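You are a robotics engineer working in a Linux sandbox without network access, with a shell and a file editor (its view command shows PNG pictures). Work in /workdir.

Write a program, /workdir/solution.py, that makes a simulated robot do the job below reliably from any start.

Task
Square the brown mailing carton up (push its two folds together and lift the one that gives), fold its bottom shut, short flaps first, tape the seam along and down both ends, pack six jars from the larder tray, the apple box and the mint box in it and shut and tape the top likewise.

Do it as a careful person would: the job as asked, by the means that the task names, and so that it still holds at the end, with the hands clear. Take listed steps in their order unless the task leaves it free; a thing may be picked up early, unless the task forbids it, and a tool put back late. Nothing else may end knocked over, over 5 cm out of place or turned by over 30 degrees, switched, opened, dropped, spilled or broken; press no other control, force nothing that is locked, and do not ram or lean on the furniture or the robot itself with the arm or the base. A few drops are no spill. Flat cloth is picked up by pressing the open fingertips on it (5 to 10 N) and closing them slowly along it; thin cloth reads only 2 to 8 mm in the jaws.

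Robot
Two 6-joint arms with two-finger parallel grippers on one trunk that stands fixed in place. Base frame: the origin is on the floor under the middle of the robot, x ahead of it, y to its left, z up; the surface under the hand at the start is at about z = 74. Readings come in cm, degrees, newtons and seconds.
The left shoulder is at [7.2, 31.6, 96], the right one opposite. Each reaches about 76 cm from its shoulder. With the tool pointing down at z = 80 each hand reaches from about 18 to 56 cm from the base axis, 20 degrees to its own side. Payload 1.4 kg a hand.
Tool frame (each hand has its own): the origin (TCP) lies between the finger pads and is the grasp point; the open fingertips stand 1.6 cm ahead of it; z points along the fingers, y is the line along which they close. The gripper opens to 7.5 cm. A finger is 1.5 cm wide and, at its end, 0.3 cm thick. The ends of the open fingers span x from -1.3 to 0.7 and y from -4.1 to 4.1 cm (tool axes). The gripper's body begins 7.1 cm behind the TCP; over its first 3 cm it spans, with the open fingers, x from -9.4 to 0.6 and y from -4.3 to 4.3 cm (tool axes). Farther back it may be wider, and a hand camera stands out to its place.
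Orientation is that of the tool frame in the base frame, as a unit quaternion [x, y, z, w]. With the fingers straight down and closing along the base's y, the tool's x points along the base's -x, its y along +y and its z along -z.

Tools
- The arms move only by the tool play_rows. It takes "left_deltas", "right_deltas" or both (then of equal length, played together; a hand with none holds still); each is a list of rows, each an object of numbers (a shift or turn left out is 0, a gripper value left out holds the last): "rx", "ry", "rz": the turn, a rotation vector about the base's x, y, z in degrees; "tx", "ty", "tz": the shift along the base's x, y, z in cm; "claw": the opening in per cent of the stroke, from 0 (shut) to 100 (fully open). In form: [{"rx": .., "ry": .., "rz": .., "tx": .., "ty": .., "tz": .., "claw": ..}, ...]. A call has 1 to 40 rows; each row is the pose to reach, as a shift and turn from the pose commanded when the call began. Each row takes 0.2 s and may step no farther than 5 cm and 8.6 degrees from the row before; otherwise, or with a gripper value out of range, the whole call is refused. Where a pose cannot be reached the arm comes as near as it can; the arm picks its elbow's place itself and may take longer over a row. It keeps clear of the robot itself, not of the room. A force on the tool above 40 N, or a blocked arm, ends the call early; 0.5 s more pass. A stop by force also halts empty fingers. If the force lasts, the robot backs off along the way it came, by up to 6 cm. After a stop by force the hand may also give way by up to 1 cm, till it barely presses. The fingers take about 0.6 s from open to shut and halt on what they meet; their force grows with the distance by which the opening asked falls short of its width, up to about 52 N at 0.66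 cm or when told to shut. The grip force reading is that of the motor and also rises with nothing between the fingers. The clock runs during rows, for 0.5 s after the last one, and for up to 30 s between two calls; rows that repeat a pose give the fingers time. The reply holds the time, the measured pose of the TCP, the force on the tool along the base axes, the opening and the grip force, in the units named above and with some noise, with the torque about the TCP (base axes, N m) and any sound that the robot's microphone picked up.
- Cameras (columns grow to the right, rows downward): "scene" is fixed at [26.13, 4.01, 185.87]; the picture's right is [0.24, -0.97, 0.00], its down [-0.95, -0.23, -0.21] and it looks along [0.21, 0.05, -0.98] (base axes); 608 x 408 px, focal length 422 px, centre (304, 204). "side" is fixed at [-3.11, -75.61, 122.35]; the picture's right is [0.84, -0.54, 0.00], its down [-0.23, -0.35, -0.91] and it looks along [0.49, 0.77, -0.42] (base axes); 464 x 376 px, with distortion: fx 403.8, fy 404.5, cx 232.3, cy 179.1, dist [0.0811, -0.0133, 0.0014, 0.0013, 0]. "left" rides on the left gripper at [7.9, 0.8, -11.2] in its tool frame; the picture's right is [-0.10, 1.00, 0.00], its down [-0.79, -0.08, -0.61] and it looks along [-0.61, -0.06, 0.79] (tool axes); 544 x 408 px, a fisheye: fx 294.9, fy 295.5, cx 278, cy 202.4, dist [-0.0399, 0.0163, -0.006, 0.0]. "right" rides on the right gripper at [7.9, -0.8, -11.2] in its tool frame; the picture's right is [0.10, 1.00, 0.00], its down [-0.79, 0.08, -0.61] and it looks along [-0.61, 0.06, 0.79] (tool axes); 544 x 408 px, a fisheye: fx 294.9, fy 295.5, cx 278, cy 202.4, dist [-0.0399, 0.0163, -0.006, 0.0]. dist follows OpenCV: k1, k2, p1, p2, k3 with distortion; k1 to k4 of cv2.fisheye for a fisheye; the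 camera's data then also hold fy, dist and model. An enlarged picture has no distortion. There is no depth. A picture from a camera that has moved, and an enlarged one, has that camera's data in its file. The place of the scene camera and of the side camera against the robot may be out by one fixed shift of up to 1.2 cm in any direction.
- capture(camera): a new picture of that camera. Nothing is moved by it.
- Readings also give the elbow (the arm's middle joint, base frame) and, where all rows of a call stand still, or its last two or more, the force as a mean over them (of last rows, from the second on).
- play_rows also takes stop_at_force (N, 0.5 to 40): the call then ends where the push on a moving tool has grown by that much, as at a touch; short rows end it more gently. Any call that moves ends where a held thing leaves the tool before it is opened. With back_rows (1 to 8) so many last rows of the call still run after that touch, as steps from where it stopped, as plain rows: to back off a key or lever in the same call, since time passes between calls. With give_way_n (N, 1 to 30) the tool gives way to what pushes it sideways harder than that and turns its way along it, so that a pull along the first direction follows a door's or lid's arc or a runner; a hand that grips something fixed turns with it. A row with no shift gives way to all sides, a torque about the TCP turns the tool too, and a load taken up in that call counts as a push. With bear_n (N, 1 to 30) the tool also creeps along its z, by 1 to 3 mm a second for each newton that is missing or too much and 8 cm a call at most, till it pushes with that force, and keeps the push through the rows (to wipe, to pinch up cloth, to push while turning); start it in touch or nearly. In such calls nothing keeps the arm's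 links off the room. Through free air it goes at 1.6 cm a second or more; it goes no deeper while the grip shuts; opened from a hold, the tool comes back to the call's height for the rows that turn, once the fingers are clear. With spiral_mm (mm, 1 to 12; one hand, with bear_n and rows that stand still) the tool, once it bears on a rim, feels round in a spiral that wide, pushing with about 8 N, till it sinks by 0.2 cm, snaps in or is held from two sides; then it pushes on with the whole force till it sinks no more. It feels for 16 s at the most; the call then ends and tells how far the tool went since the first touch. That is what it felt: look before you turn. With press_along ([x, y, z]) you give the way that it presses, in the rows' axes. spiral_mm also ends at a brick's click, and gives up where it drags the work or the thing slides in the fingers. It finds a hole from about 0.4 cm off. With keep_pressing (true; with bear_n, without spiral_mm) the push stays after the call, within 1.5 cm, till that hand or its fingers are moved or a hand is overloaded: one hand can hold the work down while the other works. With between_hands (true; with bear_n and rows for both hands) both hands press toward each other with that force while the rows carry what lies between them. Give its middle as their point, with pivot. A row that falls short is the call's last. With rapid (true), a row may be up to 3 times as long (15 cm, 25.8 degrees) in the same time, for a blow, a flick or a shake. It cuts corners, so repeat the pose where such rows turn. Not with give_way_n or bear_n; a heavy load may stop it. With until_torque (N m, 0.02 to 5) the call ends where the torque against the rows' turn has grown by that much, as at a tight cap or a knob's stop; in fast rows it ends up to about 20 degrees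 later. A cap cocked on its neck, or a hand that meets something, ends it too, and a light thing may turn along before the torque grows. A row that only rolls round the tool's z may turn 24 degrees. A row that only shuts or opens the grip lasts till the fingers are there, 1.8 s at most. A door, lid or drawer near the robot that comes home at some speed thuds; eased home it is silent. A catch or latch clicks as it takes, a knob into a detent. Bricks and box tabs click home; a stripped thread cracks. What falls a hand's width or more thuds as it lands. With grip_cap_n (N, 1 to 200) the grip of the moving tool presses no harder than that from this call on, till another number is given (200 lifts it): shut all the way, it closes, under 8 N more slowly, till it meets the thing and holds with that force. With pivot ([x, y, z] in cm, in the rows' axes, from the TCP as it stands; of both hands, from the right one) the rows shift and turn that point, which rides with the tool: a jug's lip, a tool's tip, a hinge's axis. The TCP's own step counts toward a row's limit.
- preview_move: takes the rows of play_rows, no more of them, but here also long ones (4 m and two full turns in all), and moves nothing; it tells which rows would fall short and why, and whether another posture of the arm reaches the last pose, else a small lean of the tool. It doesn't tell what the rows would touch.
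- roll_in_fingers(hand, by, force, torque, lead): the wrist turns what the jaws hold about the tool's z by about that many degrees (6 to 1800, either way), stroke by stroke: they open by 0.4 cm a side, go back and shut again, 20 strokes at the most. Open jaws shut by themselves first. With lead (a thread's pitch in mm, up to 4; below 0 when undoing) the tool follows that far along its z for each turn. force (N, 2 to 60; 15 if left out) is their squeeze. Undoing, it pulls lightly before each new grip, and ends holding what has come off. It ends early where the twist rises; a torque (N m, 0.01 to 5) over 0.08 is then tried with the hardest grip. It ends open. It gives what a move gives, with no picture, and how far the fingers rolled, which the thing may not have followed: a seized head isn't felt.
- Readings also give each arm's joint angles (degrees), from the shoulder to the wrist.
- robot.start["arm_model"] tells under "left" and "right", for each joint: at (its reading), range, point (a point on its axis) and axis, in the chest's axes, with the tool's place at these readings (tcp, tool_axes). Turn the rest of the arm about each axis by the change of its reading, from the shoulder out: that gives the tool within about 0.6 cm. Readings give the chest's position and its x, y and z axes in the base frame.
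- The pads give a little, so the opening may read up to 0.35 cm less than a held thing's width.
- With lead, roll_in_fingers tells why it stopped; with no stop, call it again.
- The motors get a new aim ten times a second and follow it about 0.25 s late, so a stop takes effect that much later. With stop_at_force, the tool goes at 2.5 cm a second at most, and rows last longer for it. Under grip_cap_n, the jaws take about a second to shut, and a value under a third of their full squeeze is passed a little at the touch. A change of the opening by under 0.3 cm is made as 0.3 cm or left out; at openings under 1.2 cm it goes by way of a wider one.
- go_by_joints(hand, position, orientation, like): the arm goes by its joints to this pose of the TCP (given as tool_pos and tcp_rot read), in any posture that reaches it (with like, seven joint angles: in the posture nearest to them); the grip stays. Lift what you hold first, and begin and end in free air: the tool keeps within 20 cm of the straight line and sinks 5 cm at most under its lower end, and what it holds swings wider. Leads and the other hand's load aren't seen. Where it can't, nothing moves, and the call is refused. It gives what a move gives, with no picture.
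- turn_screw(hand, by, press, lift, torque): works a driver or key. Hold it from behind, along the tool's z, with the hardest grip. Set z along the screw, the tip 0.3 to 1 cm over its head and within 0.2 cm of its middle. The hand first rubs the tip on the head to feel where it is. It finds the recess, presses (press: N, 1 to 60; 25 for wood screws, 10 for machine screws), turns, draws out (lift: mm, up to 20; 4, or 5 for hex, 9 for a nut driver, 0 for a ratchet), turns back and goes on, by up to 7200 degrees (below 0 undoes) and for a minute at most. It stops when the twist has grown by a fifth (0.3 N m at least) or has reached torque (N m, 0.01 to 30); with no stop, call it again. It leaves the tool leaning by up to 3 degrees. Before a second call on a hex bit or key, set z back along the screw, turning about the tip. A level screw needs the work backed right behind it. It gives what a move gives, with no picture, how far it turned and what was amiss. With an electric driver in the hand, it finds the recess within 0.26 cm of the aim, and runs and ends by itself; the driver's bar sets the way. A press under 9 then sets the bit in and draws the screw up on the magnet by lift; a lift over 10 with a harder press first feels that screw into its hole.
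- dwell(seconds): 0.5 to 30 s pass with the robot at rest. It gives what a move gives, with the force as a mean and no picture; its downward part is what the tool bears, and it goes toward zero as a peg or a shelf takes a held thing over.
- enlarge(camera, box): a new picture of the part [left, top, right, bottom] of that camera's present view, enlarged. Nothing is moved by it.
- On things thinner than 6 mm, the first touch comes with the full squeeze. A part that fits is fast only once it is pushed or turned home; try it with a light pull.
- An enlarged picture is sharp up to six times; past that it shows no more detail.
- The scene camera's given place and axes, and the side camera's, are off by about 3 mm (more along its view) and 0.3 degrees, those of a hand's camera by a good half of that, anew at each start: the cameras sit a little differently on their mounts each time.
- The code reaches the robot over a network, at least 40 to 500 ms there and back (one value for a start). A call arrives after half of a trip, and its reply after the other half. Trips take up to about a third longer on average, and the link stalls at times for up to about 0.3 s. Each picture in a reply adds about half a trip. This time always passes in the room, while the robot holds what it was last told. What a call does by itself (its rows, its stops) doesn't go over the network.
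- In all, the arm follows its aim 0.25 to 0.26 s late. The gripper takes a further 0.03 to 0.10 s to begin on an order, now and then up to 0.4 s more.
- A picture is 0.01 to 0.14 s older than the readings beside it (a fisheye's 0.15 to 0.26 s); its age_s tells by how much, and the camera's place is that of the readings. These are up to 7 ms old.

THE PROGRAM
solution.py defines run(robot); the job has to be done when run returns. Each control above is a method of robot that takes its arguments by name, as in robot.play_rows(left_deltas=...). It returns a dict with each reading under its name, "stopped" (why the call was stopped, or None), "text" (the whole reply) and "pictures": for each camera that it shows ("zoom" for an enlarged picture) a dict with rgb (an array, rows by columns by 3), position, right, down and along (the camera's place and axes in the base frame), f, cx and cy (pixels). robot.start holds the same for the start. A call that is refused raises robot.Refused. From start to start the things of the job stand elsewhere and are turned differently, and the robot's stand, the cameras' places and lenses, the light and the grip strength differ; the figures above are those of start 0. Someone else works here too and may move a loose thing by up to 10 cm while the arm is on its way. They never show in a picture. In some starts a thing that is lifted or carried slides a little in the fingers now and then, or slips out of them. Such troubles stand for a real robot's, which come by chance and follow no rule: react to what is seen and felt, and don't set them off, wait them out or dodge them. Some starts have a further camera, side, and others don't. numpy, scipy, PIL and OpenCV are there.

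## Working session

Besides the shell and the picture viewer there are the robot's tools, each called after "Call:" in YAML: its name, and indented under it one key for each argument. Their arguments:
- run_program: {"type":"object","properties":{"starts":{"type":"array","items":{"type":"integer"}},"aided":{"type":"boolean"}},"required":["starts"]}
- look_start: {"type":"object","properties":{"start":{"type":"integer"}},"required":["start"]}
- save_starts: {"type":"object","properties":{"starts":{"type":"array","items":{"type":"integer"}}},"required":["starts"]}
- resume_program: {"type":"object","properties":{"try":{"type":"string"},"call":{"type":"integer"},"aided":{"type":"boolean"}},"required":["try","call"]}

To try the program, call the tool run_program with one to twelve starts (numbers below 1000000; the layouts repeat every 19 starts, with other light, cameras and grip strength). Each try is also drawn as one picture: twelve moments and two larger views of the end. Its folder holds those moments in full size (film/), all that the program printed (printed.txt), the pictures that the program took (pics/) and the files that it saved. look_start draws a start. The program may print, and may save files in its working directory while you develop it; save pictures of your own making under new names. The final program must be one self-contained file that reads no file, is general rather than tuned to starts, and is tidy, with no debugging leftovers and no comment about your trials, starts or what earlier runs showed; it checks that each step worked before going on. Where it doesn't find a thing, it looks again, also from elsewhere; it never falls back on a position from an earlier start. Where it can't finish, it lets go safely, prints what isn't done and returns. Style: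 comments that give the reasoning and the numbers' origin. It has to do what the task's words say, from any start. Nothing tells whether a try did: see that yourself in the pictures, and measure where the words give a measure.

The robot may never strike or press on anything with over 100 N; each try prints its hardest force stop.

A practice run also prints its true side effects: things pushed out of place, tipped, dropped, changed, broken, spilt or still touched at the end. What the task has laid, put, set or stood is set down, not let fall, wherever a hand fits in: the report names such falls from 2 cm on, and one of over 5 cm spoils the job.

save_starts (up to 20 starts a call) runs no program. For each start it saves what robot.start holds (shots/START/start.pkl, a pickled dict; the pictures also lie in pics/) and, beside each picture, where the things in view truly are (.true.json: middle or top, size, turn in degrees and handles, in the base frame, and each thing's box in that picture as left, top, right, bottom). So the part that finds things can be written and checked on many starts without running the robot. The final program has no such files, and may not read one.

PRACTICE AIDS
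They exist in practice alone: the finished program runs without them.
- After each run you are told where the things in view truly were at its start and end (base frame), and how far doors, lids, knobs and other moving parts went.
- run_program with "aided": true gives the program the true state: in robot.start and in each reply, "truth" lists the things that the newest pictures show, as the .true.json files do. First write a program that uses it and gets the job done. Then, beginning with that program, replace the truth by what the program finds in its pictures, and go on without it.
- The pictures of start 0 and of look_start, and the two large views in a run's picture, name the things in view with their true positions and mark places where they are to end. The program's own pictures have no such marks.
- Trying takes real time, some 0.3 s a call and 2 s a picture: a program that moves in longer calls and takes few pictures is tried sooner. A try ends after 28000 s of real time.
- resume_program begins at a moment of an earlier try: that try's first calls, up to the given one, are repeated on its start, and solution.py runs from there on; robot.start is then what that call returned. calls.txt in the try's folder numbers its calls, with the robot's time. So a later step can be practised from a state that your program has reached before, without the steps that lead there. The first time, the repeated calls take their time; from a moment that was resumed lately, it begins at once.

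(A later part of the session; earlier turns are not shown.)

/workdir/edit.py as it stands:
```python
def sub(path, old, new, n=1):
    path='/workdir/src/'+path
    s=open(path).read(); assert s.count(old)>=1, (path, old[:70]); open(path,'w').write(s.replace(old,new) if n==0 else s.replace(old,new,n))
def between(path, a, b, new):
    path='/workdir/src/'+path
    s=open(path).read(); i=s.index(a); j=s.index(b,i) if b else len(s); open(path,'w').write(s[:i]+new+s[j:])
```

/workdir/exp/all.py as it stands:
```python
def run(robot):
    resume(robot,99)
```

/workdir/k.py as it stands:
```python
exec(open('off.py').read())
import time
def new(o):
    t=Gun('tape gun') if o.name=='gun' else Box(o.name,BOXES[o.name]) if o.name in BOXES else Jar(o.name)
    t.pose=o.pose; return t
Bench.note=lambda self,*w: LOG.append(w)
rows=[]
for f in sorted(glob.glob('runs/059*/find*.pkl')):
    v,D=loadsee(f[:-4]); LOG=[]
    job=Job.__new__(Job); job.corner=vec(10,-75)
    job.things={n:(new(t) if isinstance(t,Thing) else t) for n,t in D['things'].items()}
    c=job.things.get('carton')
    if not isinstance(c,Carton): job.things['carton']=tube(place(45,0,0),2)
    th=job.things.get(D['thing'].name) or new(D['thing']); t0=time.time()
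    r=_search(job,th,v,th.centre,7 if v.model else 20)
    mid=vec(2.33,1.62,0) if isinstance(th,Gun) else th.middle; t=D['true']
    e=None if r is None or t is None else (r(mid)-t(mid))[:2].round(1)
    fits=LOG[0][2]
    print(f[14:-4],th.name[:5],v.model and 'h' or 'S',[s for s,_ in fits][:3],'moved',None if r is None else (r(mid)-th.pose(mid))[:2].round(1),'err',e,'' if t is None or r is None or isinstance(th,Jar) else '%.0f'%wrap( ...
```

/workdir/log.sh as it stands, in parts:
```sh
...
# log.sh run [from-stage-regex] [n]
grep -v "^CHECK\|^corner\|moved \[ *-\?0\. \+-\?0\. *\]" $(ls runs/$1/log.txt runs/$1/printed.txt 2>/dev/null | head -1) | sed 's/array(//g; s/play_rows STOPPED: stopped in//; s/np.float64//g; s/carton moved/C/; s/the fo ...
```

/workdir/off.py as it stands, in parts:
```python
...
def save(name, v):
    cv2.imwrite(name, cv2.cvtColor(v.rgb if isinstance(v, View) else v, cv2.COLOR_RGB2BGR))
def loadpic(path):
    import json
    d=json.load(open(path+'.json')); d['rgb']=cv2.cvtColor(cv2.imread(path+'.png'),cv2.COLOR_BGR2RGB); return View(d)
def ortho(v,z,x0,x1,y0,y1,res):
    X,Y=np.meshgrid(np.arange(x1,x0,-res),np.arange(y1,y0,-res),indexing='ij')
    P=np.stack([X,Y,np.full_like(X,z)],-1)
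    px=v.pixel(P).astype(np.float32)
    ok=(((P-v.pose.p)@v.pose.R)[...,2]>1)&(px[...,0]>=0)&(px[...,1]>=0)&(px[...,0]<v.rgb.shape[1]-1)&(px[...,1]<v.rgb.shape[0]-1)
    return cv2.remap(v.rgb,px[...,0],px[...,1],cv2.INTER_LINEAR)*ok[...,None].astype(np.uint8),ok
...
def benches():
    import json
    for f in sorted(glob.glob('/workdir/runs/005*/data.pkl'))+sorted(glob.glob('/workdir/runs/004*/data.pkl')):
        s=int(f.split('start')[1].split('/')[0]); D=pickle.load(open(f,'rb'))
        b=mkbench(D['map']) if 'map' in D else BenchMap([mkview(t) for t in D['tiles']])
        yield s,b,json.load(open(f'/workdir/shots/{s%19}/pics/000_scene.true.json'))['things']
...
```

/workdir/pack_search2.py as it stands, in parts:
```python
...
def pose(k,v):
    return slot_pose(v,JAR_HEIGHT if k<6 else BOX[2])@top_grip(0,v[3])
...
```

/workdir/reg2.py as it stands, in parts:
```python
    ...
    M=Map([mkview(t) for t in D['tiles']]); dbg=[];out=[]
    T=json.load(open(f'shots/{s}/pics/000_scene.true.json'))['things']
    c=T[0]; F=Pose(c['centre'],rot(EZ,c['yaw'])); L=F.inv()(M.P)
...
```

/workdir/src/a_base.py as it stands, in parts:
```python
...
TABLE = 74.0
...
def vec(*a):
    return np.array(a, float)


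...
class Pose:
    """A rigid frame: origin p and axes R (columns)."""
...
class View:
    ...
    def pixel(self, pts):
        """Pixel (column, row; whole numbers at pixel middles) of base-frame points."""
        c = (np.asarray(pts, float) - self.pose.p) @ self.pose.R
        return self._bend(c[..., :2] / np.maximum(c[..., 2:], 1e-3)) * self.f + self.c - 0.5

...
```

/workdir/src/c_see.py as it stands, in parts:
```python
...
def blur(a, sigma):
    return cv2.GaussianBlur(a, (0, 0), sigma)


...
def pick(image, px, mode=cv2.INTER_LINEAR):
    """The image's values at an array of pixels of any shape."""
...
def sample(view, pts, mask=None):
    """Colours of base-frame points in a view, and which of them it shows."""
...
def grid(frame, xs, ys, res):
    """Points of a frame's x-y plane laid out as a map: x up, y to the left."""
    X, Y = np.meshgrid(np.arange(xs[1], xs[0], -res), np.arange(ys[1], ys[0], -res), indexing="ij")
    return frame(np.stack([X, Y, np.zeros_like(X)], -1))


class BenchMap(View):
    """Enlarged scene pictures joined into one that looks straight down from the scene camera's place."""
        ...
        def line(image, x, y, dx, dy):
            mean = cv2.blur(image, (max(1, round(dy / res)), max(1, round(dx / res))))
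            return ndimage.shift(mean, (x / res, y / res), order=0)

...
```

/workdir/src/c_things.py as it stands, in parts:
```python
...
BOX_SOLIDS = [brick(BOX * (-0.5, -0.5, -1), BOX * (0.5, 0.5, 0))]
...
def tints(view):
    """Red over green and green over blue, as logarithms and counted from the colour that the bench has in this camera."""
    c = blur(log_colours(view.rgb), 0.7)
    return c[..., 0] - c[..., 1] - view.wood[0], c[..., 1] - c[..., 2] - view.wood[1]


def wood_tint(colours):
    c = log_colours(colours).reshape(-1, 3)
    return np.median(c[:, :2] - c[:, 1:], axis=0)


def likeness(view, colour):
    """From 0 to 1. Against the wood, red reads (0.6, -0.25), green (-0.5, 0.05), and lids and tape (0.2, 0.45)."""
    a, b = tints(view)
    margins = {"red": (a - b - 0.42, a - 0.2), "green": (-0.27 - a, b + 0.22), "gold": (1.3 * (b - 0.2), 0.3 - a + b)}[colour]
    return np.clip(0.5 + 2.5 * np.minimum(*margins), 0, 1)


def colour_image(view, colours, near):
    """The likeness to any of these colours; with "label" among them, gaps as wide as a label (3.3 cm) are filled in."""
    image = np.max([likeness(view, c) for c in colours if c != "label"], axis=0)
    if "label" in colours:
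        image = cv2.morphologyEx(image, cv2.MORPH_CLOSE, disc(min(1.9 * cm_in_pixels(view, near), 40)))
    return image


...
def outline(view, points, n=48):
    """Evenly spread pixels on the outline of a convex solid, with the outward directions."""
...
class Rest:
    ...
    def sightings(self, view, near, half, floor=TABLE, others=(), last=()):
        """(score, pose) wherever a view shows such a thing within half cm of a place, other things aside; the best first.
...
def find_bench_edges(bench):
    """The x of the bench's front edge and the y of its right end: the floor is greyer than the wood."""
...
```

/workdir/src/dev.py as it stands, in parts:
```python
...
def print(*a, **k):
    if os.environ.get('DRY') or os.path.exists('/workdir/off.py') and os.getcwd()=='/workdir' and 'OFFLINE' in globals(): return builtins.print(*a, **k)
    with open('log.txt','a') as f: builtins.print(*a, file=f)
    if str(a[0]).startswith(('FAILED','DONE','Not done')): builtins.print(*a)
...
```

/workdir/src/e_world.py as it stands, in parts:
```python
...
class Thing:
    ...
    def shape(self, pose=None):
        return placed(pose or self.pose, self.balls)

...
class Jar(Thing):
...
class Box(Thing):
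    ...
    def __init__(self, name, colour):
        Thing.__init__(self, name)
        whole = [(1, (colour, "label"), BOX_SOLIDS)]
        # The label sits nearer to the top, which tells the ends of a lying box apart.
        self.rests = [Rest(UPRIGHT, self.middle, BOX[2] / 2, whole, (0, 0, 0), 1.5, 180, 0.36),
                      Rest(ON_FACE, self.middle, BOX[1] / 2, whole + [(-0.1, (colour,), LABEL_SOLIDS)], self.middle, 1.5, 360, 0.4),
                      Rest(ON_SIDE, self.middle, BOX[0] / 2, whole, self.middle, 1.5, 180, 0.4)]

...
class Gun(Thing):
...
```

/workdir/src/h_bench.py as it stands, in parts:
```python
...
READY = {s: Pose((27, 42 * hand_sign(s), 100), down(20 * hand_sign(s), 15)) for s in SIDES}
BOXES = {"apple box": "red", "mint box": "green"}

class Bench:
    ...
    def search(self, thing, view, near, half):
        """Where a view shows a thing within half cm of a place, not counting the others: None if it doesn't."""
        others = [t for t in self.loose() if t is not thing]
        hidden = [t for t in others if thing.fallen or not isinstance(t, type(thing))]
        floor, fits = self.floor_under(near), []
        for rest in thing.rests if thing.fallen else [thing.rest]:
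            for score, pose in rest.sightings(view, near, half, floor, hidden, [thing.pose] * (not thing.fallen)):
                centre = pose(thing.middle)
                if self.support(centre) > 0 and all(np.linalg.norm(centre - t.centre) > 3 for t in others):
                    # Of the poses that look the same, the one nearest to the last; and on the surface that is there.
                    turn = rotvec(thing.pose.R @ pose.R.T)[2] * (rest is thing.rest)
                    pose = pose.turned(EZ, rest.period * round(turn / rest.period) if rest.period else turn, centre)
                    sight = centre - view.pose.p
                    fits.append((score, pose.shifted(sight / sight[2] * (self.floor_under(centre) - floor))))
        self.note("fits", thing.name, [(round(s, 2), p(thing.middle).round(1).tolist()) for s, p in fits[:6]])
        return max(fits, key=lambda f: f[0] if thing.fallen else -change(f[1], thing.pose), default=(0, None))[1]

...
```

View /workdir/v.png

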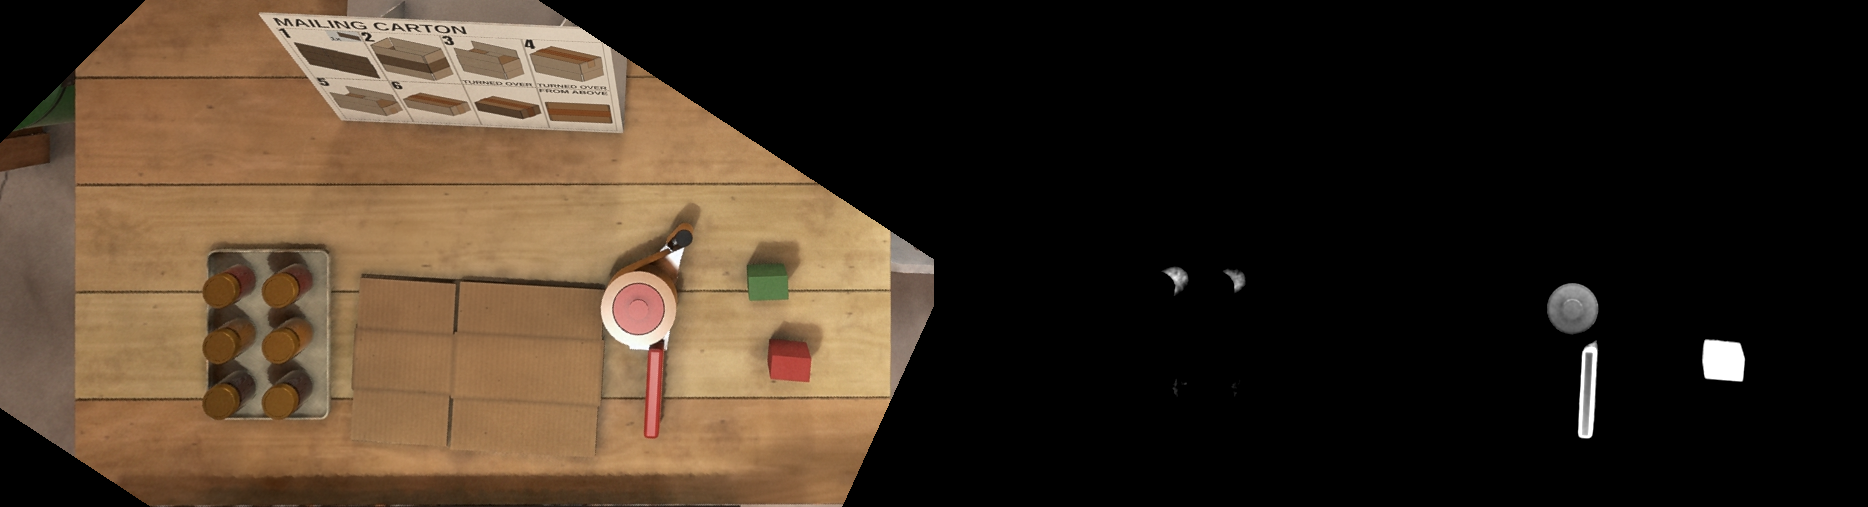

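Call:
save_starts:
  starts: [100,101,102,103,104,105,106,107,108,109,110,111,112,113,114,115,116,117,118,119]

```text
shots/100: start.pkl, pics/000_scene.true.json, pics/000_right.true.json, pics/000_left.true.json, pics/000_side.true.json
shots/101: start.pkl, pics/000_scene.true.json, pics/000_right.true.json, pics/000_left.true.json, pics/000_side.true.json
shots/102: start.pkl, pics/000_scene.true.json, pics/000_right.true.json, pics/000_left.true.json, pics/000_side.true.json
shots/103: start.pkl, pics/000_scene.true.json, pics/000_right.true.json, pics/000_left.true.json, pics/000_side.true.json
shots/104: start.pkl, pics/000_scene.true.json, pics/000_right.true.json, pics/000_left.true.json, pics/000_side.true.json
shots/105: start.pkl, pics/000_scene.true.json, pics/000_right.true.json, pics/000_left.true.json, pics/000_side.true.json
shots/106: start.pkl, pics/000_scene.true.json, pics/000_right.true.json, pics/000_left.true.json, pics/000_side.true.json
shots/107: start.pkl, pics/000_scene.true.json, pics/000_right.true.json, pics/000_left.true.json, pics/000_side.true.json
shots/108: start.pkl, pics/000_scene.true.json, pics/000_right.true.json, pics/000_left.true.json, pics/000_side.true.json
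shots/109: start.pkl, pics/000_scene.true.json, pics/000_right.true.json, pics/000_left.true.json, pics/000_side.true.json
shots/110: start.pkl, pics/000_scene.true.json, pics/000_right.true.json, pics/000_left.true.json, pics/000_side.true.json
shots/111: start.pkl, pics/000_scene.true.json, pics/000_right.true.json, pics/000_left.true.json, pics/000_side.true.json
shots/112: start.pkl, pics/000_scene.true.json, pics/000_right.true.json, pics/000_left.true.json, pics/000_side.true.json
shots/113: start.pkl, pics/000_scene.true.json, pics/000_right.true.json, pics/000_left.true.json, pics/000_side.true.json
shots/114: start.pkl, pics/000_scene.true.json, pics/000_right.true.json, pics/000_left.true.json, pics/000_side.true.json
shots/115: start.pkl, pics/000_scene.true.json, pics/000_right.true.json, pics/000_left.true.json, pics/000_side.true.json
shots/116: start.pkl, pics/000_scene.true.json, pics/000_right.true.json, pics/000_left.true.json, pics/000_side.true.json
shots/117: start.pkl, pics/000_scene.true.json, pics/000_right.true.json, pics/000_left.true.json, pics/000_side.true.json
shots/118: start.pkl, pics/000_scene.true.json, pics/000_right.true.json, pics/000_left.true.json, pics/000_side.true.json
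shots/119: start.pkl, pics/000_scene.true.json, pics/000_right.true.json, pics/000_left.true.json, pics/000_side.true.json
```

Call:
save_starts:
  starts: [120,121,122,123,124,125,126,127,128,129,130,131,132,133,134,135,136,137,138,139]

```text
shots/120: start.pkl, pics/000_scene.true.json, pics/000_right.true.json, pics/000_left.true.json, pics/000_side.true.json
shots/121: start.pkl, pics/000_scene.true.json, pics/000_right.true.json, pics/000_left.true.json, pics/000_side.true.json
shots/122: start.pkl, pics/000_scene.true.json, pics/000_right.true.json, pics/000_left.true.json, pics/000_side.true.json
shots/123: start.pkl, pics/000_scene.true.json, pics/000_right.true.json, pics/000_left.true.json, pics/000_side.true.json
shots/124: start.pkl, pics/000_scene.true.json, pics/000_right.true.json, pics/000_left.true.json, pics/000_side.true.json
shots/125: start.pkl, pics/000_scene.true.json, pics/000_right.true.json, pics/000_left.true.json, pics/000_side.true.json
shots/126: start.pkl, pics/000_scene.true.json, pics/000_right.true.json, pics/000_left.true.json, pics/000_side.true.json
shots/127: start.pkl, pics/000_scene.true.json, pics/000_right.true.json, pics/000_left.true.json, pics/000_side.true.json
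shots/128: start.pkl, pics/000_scene.true.json, pics/000_right.true.json, pics/000_left.true.json, pics/000_side.true.json
shots/129: start.pkl, pics/000_scene.true.json, pics/000_right.true.json, pics/000_left.true.json, pics/000_side.true.json
shots/130: start.pkl, pics/000_scene.true.json, pics/000_right.true.json, pics/000_left.true.json, pics/000_side.true.json
shots/131: start.pkl, pics/000_scene.true.json, pics/000_right.true.json, pics/000_left.true.json, pics/000_side.true.json
shots/132: start.pkl, pics/000_scene.true.json, pics/000_right.true.json, pics/000_left.true.json, pics/000_side.true.json
shots/133: start.pkl, pics/000_scene.true.json, pics/000_right.true.json, pics/000_left.true.json, pics/000_side.true.json
shots/134: start.pkl, pics/000_scene.true.json, pics/000_right.true.json, pics/000_left.true.json, pics/000_side.true.json
shots/135: start.pkl, pics/000_scene.true.json, pics/000_right.true.json, pics/000_left.true.json, pics/000_side.true.json
shots/136: start.pkl, pics/000_scene.true.json, pics/000_right.true.json, pics/000_left.true.json, pics/000_side.true.json
shots/137: start.pkl, pics/000_scene.true.json, pics/000_right.true.json, pics/000_left.true.json, pics/000_side.true.json
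shots/138: start.pkl, pics/000_scene.true.json, pics/000_right.true.json, pics/000_left.true.json, pics/000_side.true.json
shots/139: start.pkl, pics/000_scene.true.json, pics/000_right.true.json, pics/000_left.true.json, pics/000_side.true.json
```

Call:
save_starts:
  starts: [140,141,142,143,144,145,146,147,148,149,150,151,152,153,154,155,156,157,158,159]

```text
shots/140: start.pkl, pics/000_scene.true.json, pics/000_right.true.json, pics/000_left.true.json, pics/000_side.true.json
shots/141: start.pkl, pics/000_scene.true.json, pics/000_right.true.json, pics/000_left.true.json, pics/000_side.true.json
shots/142: start.pkl, pics/000_scene.true.json, pics/000_right.true.json, pics/000_left.true.json, pics/000_side.true.json
shots/143: start.pkl, pics/000_scene.true.json, pics/000_right.true.json, pics/000_left.true.json, pics/000_side.true.json
shots/144: start.pkl, pics/000_scene.true.json, pics/000_right.true.json, pics/000_left.true.json, pics/000_side.true.json
shots/145: start.pkl, pics/000_scene.true.json, pics/000_right.true.json, pics/000_left.true.json, pics/000_side.true.json
shots/146: start.pkl, pics/000_scene.true.json, pics/000_right.true.json, pics/000_left.true.json, pics/000_side.true.json
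shots/147: start.pkl, pics/000_scene.true.json, pics/000_right.true.json, pics/000_left.true.json, pics/000_side.true.json
shots/148: start.pkl, pics/000_scene.true.json, pics/000_right.true.json, pics/000_left.true.json, pics/000_side.true.json
shots/149: start.pkl, pics/000_scene.true.json, pics/000_right.true.json, pics/000_left.true.json, pics/000_side.true.json
shots/150: start.pkl, pics/000_scene.true.json, pics/000_right.true.json, pics/000_left.true.json, pics/000_side.true.json
shots/151: start.pkl, pics/000_scene.true.json, pics/000_right.true.json, pics/000_left.true.json, pics/000_side.true.json
shots/152: start.pkl, pics/000_scene.true.json, pics/000_right.true.json, pics/000_left.true.json, pics/000_side.true.json
shots/153: start.pkl, pics/000_scene.true.json, pics/000_right.true.json, pics/000_left.true.json, pics/000_side.true.json
shots/154: start.pkl, pics/000_scene.true.json, pics/000_right.true.json, pics/000_left.true.json, pics/000_side.true.json
shots/155: start.pkl, pics/000_scene.true.json, pics/000_right.true.json, pics/000_left.true.json, pics/000_side.true.json
shots/156: start.pkl, pics/000_scene.true.json, pics/000_right.true.json, pics/000_left.true.json, pics/000_side.true.json
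shots/157: start.pkl, pics/000_scene.true.json, pics/000_right.true.json, pics/000_left.true.json, pics/000_side.true.json
shots/158: start.pkl, pics/000_scene.true.json, pics/000_right.true.json, pics/000_left.true.json, pics/000_side.true.json
shots/159: start.pkl, pics/000_scene.true.json, pics/000_right.true.json, pics/000_left.true.json, pics/000_side.true.json
```

```bash
cd /workdir && cat > k2.py <<'EOF'
exec(open('off.py').read())
ims=[]
for s in range(100,160):
    v=loadpic(f'shots/{s}/pics/000_scene')
    im,_=ortho(v,78,24,76,-64,52,0.4); im=np.ascontiguousarray(im); cv2.putText(im,str(s),(2,12),0,0.45,(255,255,255),1); ims.append(im)
save('v.png',np.vstack([np.hstack(ims[k:k+6]) for k in range(0,60,6)]))
EOF
OMP_NUM_THREADS=1 python3 k2.py
```

```text
(no output)
```

View /workdir/v.png

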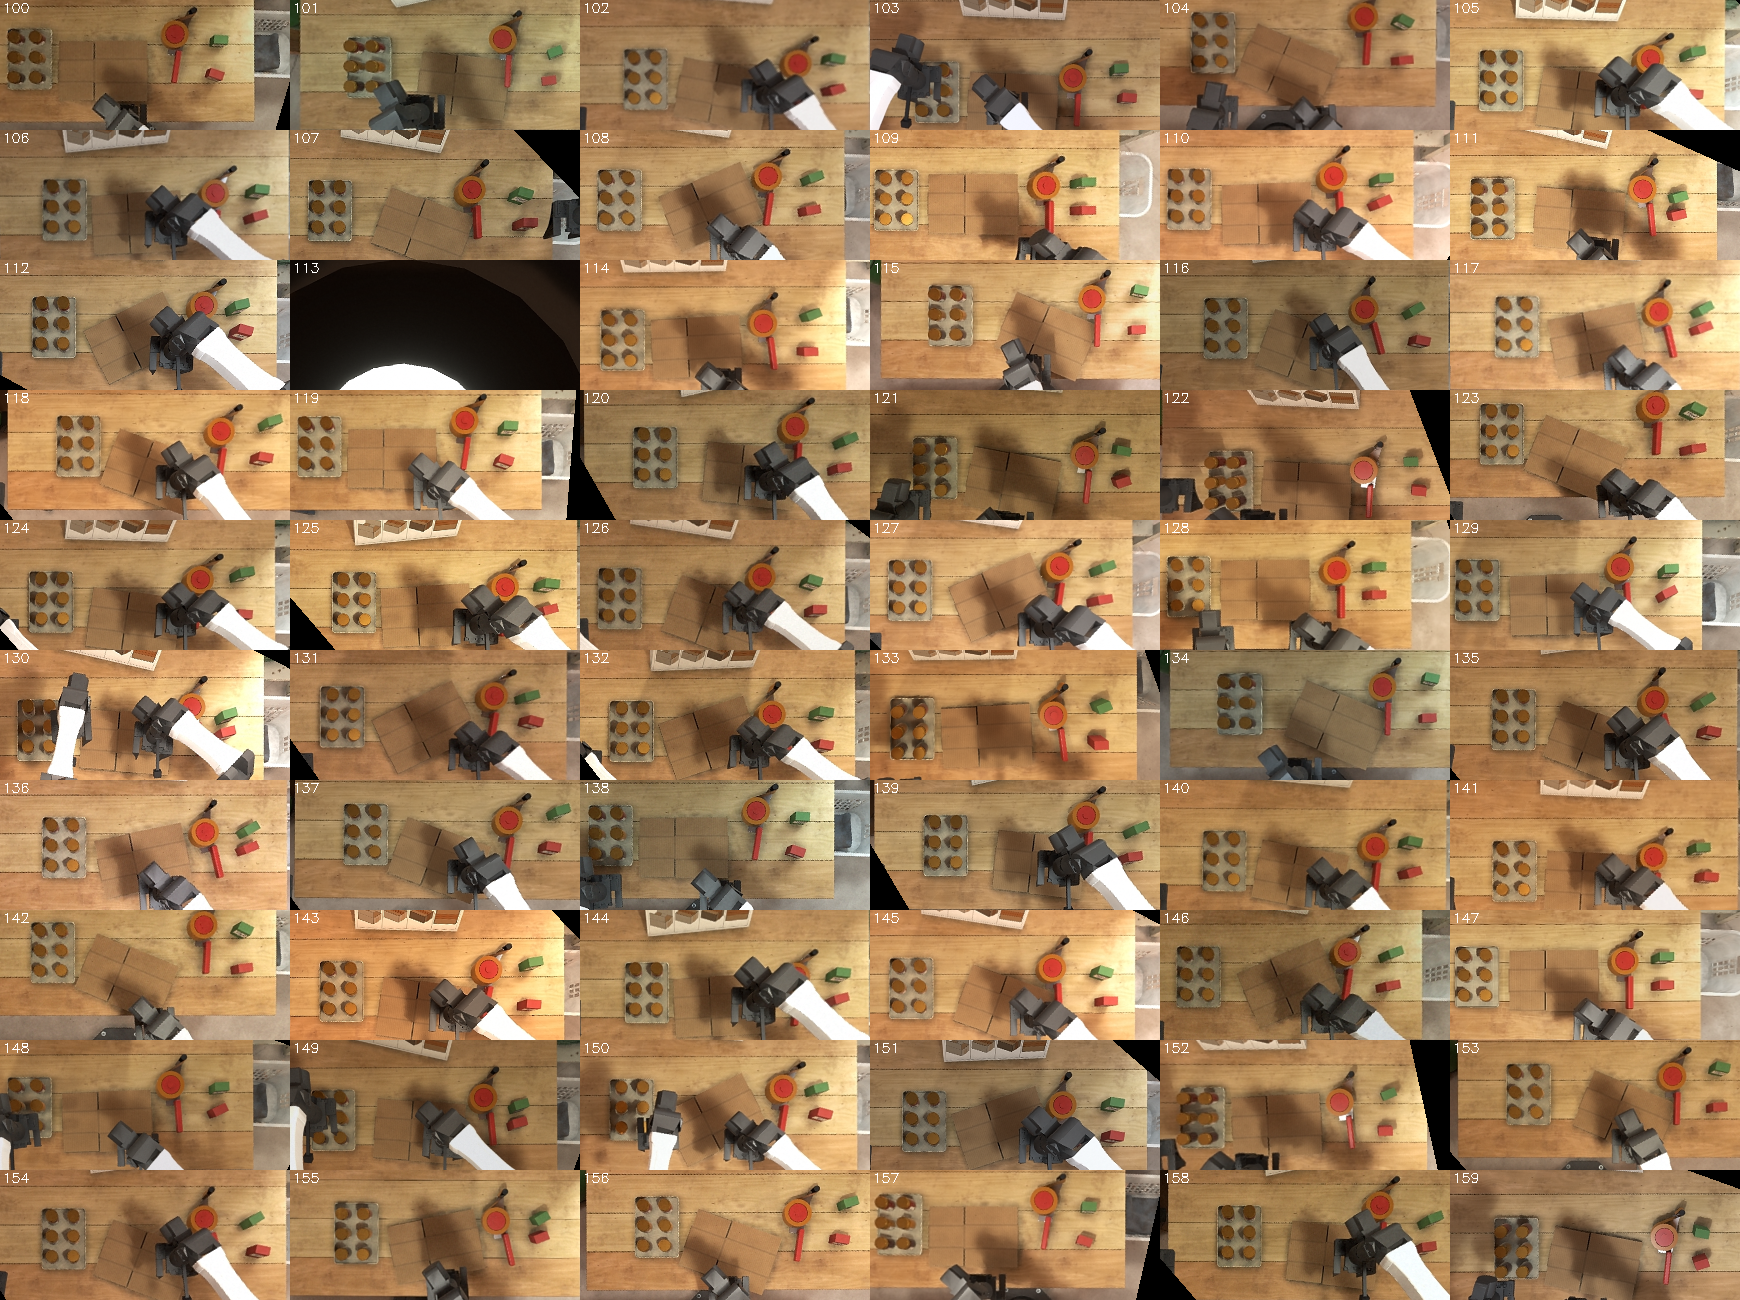

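```bash
cd /workdir && cat > k2.py <<'EOF'
exec(open('off.py').read())
import json
rng=np.random.default_rng(0)
P={k:[] for k in ('bench','hub','apple','mint','lid')}
def add(k,v,pts,ab):
    px=v.pixel(pts); ok=np.all((px>2)&(px<np.array(v.rgb.shape[1::-1])-3),axis=1)&(pick(v.rgb,px).max(-1)>45)
    P[k]+=list(np.column_stack([pick(t,px) for t in ab])[ok])
cams=[]
for s in [*range(19),*range(100,160)]:
    v=loadpic(f'shots/{s}/pics/000_scene'); cams.append(v.pose.p)
    if s==113: print('113',v.pose.p, os.path.exists('shots/113/pics/000_side.png')); continue
    pts=grid(Pose((0,0,TABLE)),(35,75),(-45,45),1.0).reshape(-1,3); c,seen=sample(v,pts); c=c[seen]; c=c[(c[:,0]>c[:,2]*1.25)]
    v.wood=wood_tint(c); ab=tints(v)
    A={}
    T=[t for f in glob.glob(f'shots/{s}/pics/*.true.json') for t in json.load(open(f))['things']]
    for t in T:
        c=np.array(t['centre']) if 'centre' in t else None
        if t['name']=='jar': add('lid',v,(c+(0,0,3.3))[None],ab)
        elif t['name']=='apple box': add('apple',v,(c+(0,0,3.6))[None],ab)
        elif t['name']=='mint box': add('mint',v,(c+(0,0,3.6))[None],ab)
    b=pts[rng.choice(len(pts),80)]; add('bench',v,b,ab)
    # hub: reddest blob near the expected place
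    e={0:(19,36.5),1:(29,21.5),2:(24,26.5),3:(24,26.5),4:(29,21.5),5:(29,41.5),6:(24,21.5),7:(19,26.5),11:(19,26.5),8:(14,26.5),9:(34,31.5),10:(19,31.5),18:(19,31.5),12:(19,36.5),16:(19,36.5),13:(24,36.5),14:(24,41.5),15:(24,41.5),17:(24,31.5)}[s%19]
    g=grid(Pose((e[0]+32,e[1]-58,79.3)),(-8,8),(-8,8),0.4); im=cv2.blur(pick(ab[0]-ab[1],v.pixel(g)),(9,9)); k=np.unravel_index(im.argmax(),im.shape); add('hub',v,g[k][None],ab)
cams=np.array(cams); print(cams.min(0),cams.max(0))
img=np.full((700,900,3),255,np.uint8)
def px(a,b): return int(350+400*a),int(380-400*b)
for t in np.arange(-0.8,1.21,0.2): cv2.line(img,px(t,-1),px(t,1),(225,225,225)); cv2.line(img,px(-1,t),px(2,t),(225,225,225)); cv2.putText(img,'%.1f'%t,(px(t,0)[0],695),0,.4,(0,0,0)); cv2.putText(img,'%.1f'%t,(2,px(0,t)[1]),0,.4,(0,0,0))
for k,col in dict(bench=(120,120,120),lid=(220,170,0),mint=(0,160,0),apple=(255,0,0),hub=(200,0,220)).items():
    for a,b in P[k]: cv2.circle(img,px(a,b),1 if k=='bench' else 2,col,-1)
save('v.png',img)
EOF
OMP_NUM_THREADS=1 python3 k2.py
```

```text
113 [  5.48 -10.65 213.4 ] True
[ -1.56 -46.07 178.12] [ 83.33  45.67 215.84]
```

View /workdir/v.png

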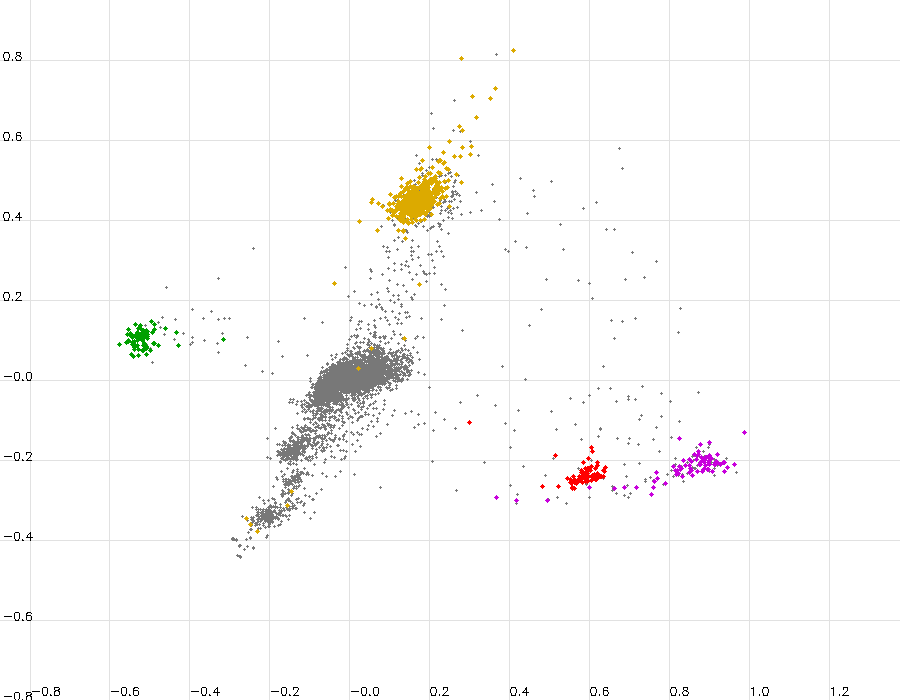

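```bash
cd /workdir && python3 - <<'EOF'
from edit import *
sub('c_things.py','''    """From 0 to 1. Against the wood, red reads (0.6, -0.25), green (-0.5, 0.05), and lids and tape (0.2, 0.45)."""''','''    """From 0 to 1. Against the wood, grey reads (-0.2, -0.35), green (-0.5, 0.1), lids and tape (0.2, 0.45),
    and red (0.7, -0.25), or as little as (0.15, -0.3) where it mirrors the lamp."""''')
sub('c_things.py','''    margins = {"red": (a - b - 0.42, a - 0.2), "green": (-0.27 - a, b + 0.22), "gold": (1.3 * (b - 0.2), 0.3 - a + b)}[colour]''','''    margins = {"red": (1.5 * (a - b - 0.35), 1.5 * (a + 0.03)), "green": (-0.27 - a, b + 0.22),
               "gold": (1.3 * (b - 0.2), 0.3 - a + b)}[colour]''')
EOF
cp p1.txt p2.txt; OMP_NUM_THREADS=1 python3 k.py | sed 's/np.float64//g' > p1.txt; grep 'moved None' p1.txt; grep "tape  h" p1.txt | sort -k4 | head -6; python3 - <<'EOF'
import re,numpy as np
for f in ('p2.txt','p1.txt'):
    E={}
    for l in open('/workdir/'+f):
        m=re.search(r'err \[\s*(\S+)\s+(\S+)\s*\]',l)
        if m: E.setdefault(l.split()[1],[]).append(np.hypot(float(m[1]),float(m[2])))
    print({k:(len(v),round(float(np.mean(v)),2),round(float(max(v)),1)) for k,v in E.items()})
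EOF
cat > k2.py <<'EOF'
exec(open('off.py').read())
import json,re
LAY={0:(19,36.5),1:(29,21.5),2:(24,26.5),3:(24,26.5),4:(29,21.5),5:(29,41.5),6:(24,21.5),7:(19,26.5),11:(19,26.5),8:(14,26.5),9:(34,31.5),10:(19,31.5),18:(19,31.5),12:(19,36.5),16:(19,36.5),13:(24,36.5),14:(24,41.5),15:(24,41.5),17:(24,31.5)}
def maps():
    for s,b,T in benches(): yield s,b
    for d in sorted(glob.glob('runs/059*')+glob.glob('runs/060*')):
        z=sorted(glob.glob(d+'/pics/00*_zoom.png')+glob.glob(d+'/pics/01*_zoom.png')); yield int(d.split('start')[1]),BenchMap([loadpic(f[:-4]) for f in z])
for s,b in maps():
    middle = b.seen & (np.abs(b.points[..., 1]) < 45) & (np.abs(b.points[..., 0] - 55) < 20)
    b.wood=wood_tint(b.rgb[middle]); c=vec(*find_bench_edges(b)); near=vec(*c+(25,56),TABLE)
    g=Gun('g'); G=g.rests[0].sightings(b,near,56); g.pose=G[0][1]
    f=lambda L:[round(float(x),2) for x,p in L if c[0]<p.p[0]<c[0]+50 and c[1]<p.p[1]<c[1]+112]
    print(s,(c-(LAY[s%19][0],LAY[s%19][1]-92)).round(1),'gun',f(G),'jar',f(Jar.rests[0].sightings(b,near,56,TABLE+.4,[g]))[4:],*[(n[0],f(Box(n,k).rests[0].sightings(b,near,56,TABLE,[g]))) for n,k in BOXES.items()])
EOF
OMP_NUM_THREADS=1 python3 k2.py
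```

```text
42/find183 tape  h [] moved None err None  0.0s
42/find185 tape  S [] moved None err None  0.0s
42/find187 tape  S [] moved None err None  0.0s
42/find189 tape  S [] moved None err None  0.0s
43/find044 tape  h [(0.42)] moved [ 0.5 -0.2] err [ 0.7 -0.6] 0 0.0s
52/find044 tape  h [(0.52)] moved [ 0.2 -0.2] err [ 0.4 -0.2] -0 0.1s
47/find040 tape  h [(0.55)] moved [ 0.2 -0.1] err [ 0.1 -0.3] -0 0.1s
44/find040 tape  h [(0.57)] moved [-0.4 -0.1] err [-0.3 -0.2] 0 0.1s
46/find040 tape  h [(0.58)] moved [ 0.2 -0.1] err [ 0.5 -0.5] 0 0.1s
42/find038 tape  h [(0.63)] moved [ 0.4 -0.1] err [ 0.5 -0.4] 0 0.1s
{'tape': (52, 0.41, 2.4), 'jar': (55, 0.33, 1.0), 'apple': (8, 0.36, 0.6), 'mint': (20, 0.81, 2.5)}
{'tape': (52, 0.4, 2.2), 'jar': (55, 0.33, 1.0), 'apple': (8, 0.36, 0.6), 'mint': (20, 0.81, 2.5)}
19 [-0.5 -0.6] gun [0.69] jar [0.69, 0.68] ('a', [0.69]) ('m', [0.49])
20 [-0.7 -1.2] gun [0.67] jar [0.72, 0.71] ('a', [0.66]) ('m', [0.51])
21 [-0.2 -0. ] gun [0.77, 0.46] jar [0.74, 0.7] ('a', [0.76]) ('m', [0.68])
22 [-0.4  0.1] gun [0.69] jar [0.65, 0.64] ('a', [0.8]) ('m', [0.57])
27 [2.6 0.1] gun [0.72] jar [0.71, 0.71] ('a', [0.52]) ('m', [0.5])
28 [-0.5 -1.3] gun [0.72, 0.45] jar [0.74, 0.72] ('a', [0.82]) ('m', [0.53])
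29 [-0.2 -0.7] gun [0.79] jar [0.73, 0.71] ('a', [0.84]) ('m', [0.66])
32 [-0.7  0. ] gun [0.79] jar [0.73, 0.68] ('a', [0.83]) ('m', [0.67])
12 [-1.5  0.3] gun [0.82] jar [0.73, 0.68] ('a', [0.86]) ('m', [0.57])
18 [-0.8 -0.5] gun [0.73] jar [0.77, 0.75] ('a', [0.78]) ('m', [0.6])
6 [-1.4  0. ] gun [0.83, 0.45] jar [0.74, 0.71] ('a', [0.91]) ('m', [0.69])
41 [-0.1 -1.2] gun [0.7] jar [0.8, 0.79] ('a', [0.9]) ('m', [0.63])
42 [0.2 3.6] gun [0.78] jar [0.72, 0.72] ('a', [0.66]) ('m', [0.55])
43 [ 0.5 -1.5] gun [0.77] jar [0.69, 0.68] ('a', [0.67]) ('m', [0.54])
44 [-0.7 -1. ] gun [0.85] jar [0.73, 0.71] ('a', [0.86]) ('m', [0.68])
46 [ 2.3 -0.3] gun [0.77, 0.46] jar [0.75, 0.75] ('a', [0.73]) ('m', [0.57])
47 [-1.2 -0.4] gun [0.82] jar [0.7, 0.66] ('a', [0.84]) ('m', [0.54])
51 [ 0.1 -1. ] gun [0.74] jar [0.69, 0.67] ('a', [0.82]) ('m', [0.63])
52 [-0.8 -0.5] gun [0.69] jar [0.72, 0.72] ('a', [0.63]) ('m', [0.52])
57 [-1.5 -1.3] gun [0.84] jar [0.71, 0.67] ('a', [0.83]) ('m', [0.66])
58 [ 0.2 -1.3] gun [0.85] jar [0.71, 0.7] ('a', [0.74]) ('m', [0.66])
41 [-0.1 -1.2] gun [0.7] jar [0.8, 0.79] ('a', [0.9]) ('m', [0.63])
42 [0.2 3.6] gun [0.78] jar [0.72, 0.72] ('a', [0.66]) ('m', [0.55])
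43 [ 0.5 -1.5] gun [0.77] jar [0.69, 0.68] ('a', [0.67]) ('m', [0.54])
58 [ 0.2 -1.3] gun [0.85] jar [0.71, 0.7] ('a', [0.74]) ('m', [0.66])
65 [-1.8 -0. ] gun [0.75] jar [0.66, 0.65] ('a', [0.84]) ('m', [0.67])
66 [-0.9  0.4] gun [0.65] jar [0.74, 0.73] ('a', [0.77]) ('m', [0.38])
```

```bash
cd /workdir && cat > k3.py <<'EOF'
exec(open('k2.py').read().split('for s,b in maps')[0])
ims=[]
for s,b in maps():
    if s not in (66,19,27,52): continue
    middle = b.seen & (np.abs(b.points[..., 1]) < 45) & (np.abs(b.points[..., 0] - 55) < 20)
    b.wood=wood_tint(b.rgb[middle]); c=vec(*find_bench_edges(b)); near=vec(*c+(25,56),TABLE)
    sc,p=[x for x in Box('m','green').rests[0].sightings(b,near,56) if x[1].p[1]<0][0]
    u,v=b.pixel(p(0,0,-3.6)).astype(int); L=np.repeat((colour_image(b,('green','label'),near)*255).astype(np.uint8)[...,None],3,-1)
    o=[]
    for im in (b.rgb,L):
        im=cv2.resize(im[v-45:v+45,u-45:u+45],None,fx=4,fy=4)
        for q in outline(b,p(BOX_SOLIDS[0]))[0]: cv2.circle(im,tuple(((q-(u-45,v-45)+.5)*4).astype(int).tolist()),1,(255,0,255),-1)
        o.append(im)
    ims.append(np.vstack(o))
save('v.png',np.hstack(ims))
EOF
OMP_NUM_THREADS=1 python3 k3.py
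```

```text
(no output)
```

View /workdir/v.png

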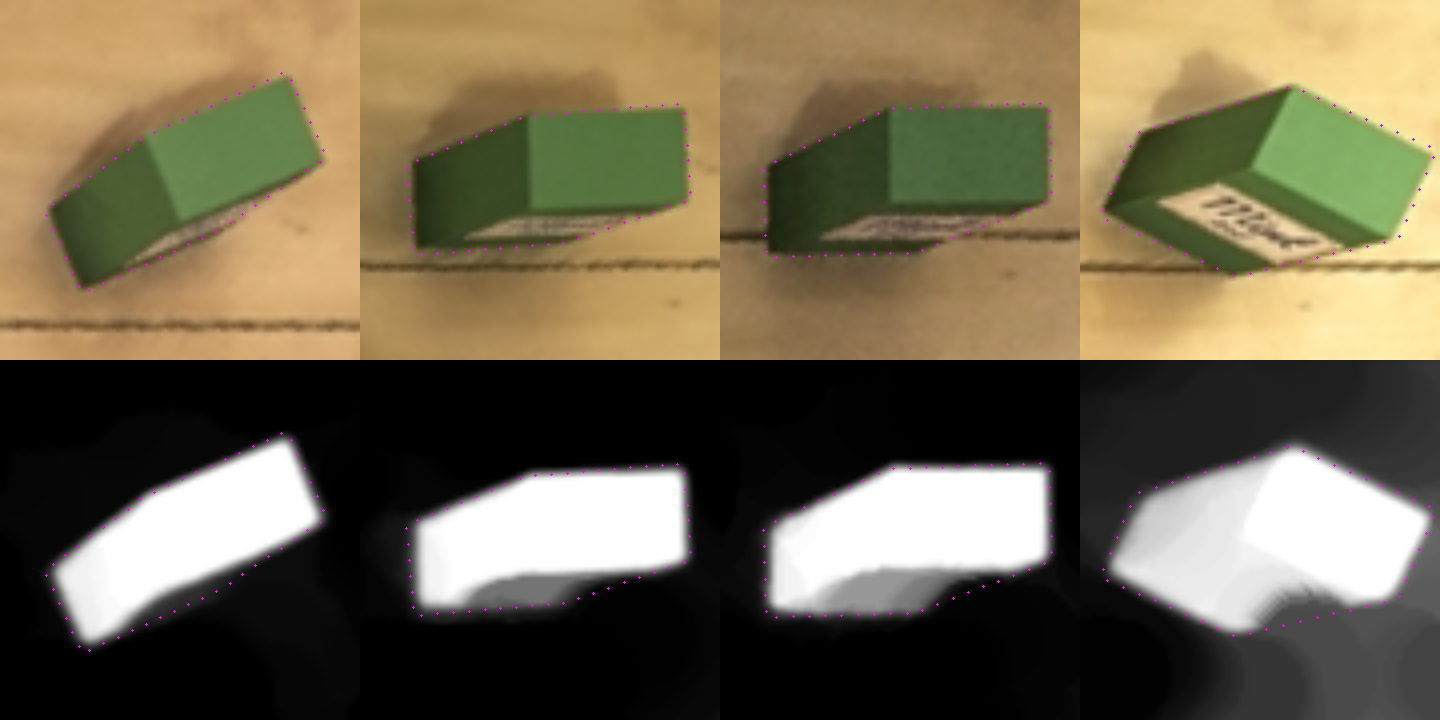

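```bash
cd /workdir && python3 - <<'EOF'
from edit import *
sub('c_things.py','"green": (-0.27 - a, b + 0.22),','"green": (1.5 * (-0.25 - a), b + 0.22),')
sub('e_world.py','(0, 0, 0), 1.5, 180, 0.36)','(0, 0, 0), 1.5, 180, 0.28)')
sub('e_world.py','self.middle, 1.5, 360, 0.4)','self.middle, 1.5, 360, 0.3)')
sub('e_world.py','self.middle, 1.5, 180, 0.4)','self.middle, 1.5, 180, 0.3)')
sub('h_bench.py','[(round(s, 2), p(thing.middle)','[(round(float(s), 2), p(thing.middle)')
EOF
OMP_NUM_THREADS=1 python3 k2.py | sed 's/.*(.a./a/' | tr '\n' ' '; ./build.sh exp/all.py
```

```text
a, [0.69]) ('m', [0.59]) a, [0.66]) ('m', [0.67]) a, [0.76]) ('m', [0.81]) a, [0.8]) ('m', [0.73]) a, [0.52]) ('m', [0.61]) a, [0.82]) ('m', [0.69]) a, [0.84]) ('m', [0.79]) a, [0.83]) ('m', [0.8]) a, [0.86]) ('m', [0.65]) a, [0.78]) ('m', [0.73]) a, [0.91]) ('m', [0.84]) a, [0.9]) ('m', [0.79]) a, [0.66]) ('m', [0.67]) a, [0.67]) ('m', [0.66]) a, [0.86, 0.32]) ('m', [0.82]) a, [0.73]) ('m', [0.72]) a, [0.84]) ('m', [0.67]) a, [0.82]) ('m', [0.79]) a, [0.63]) ('m', [0.63]) a, [0.83]) ('m', [0.79]) a, [0.74, 0.31]) ('m', [0.81]) a, [0.9]) ('m', [0.79]) a, [0.66]) ('m', [0.67]) a, [0.67]) ('m', [0.66]) a, [0.74, 0.31]) ('m', [0.81]) a, [0.84]) ('m', [0.82]) a, [0.77]) ('m', [0.51]) 
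```

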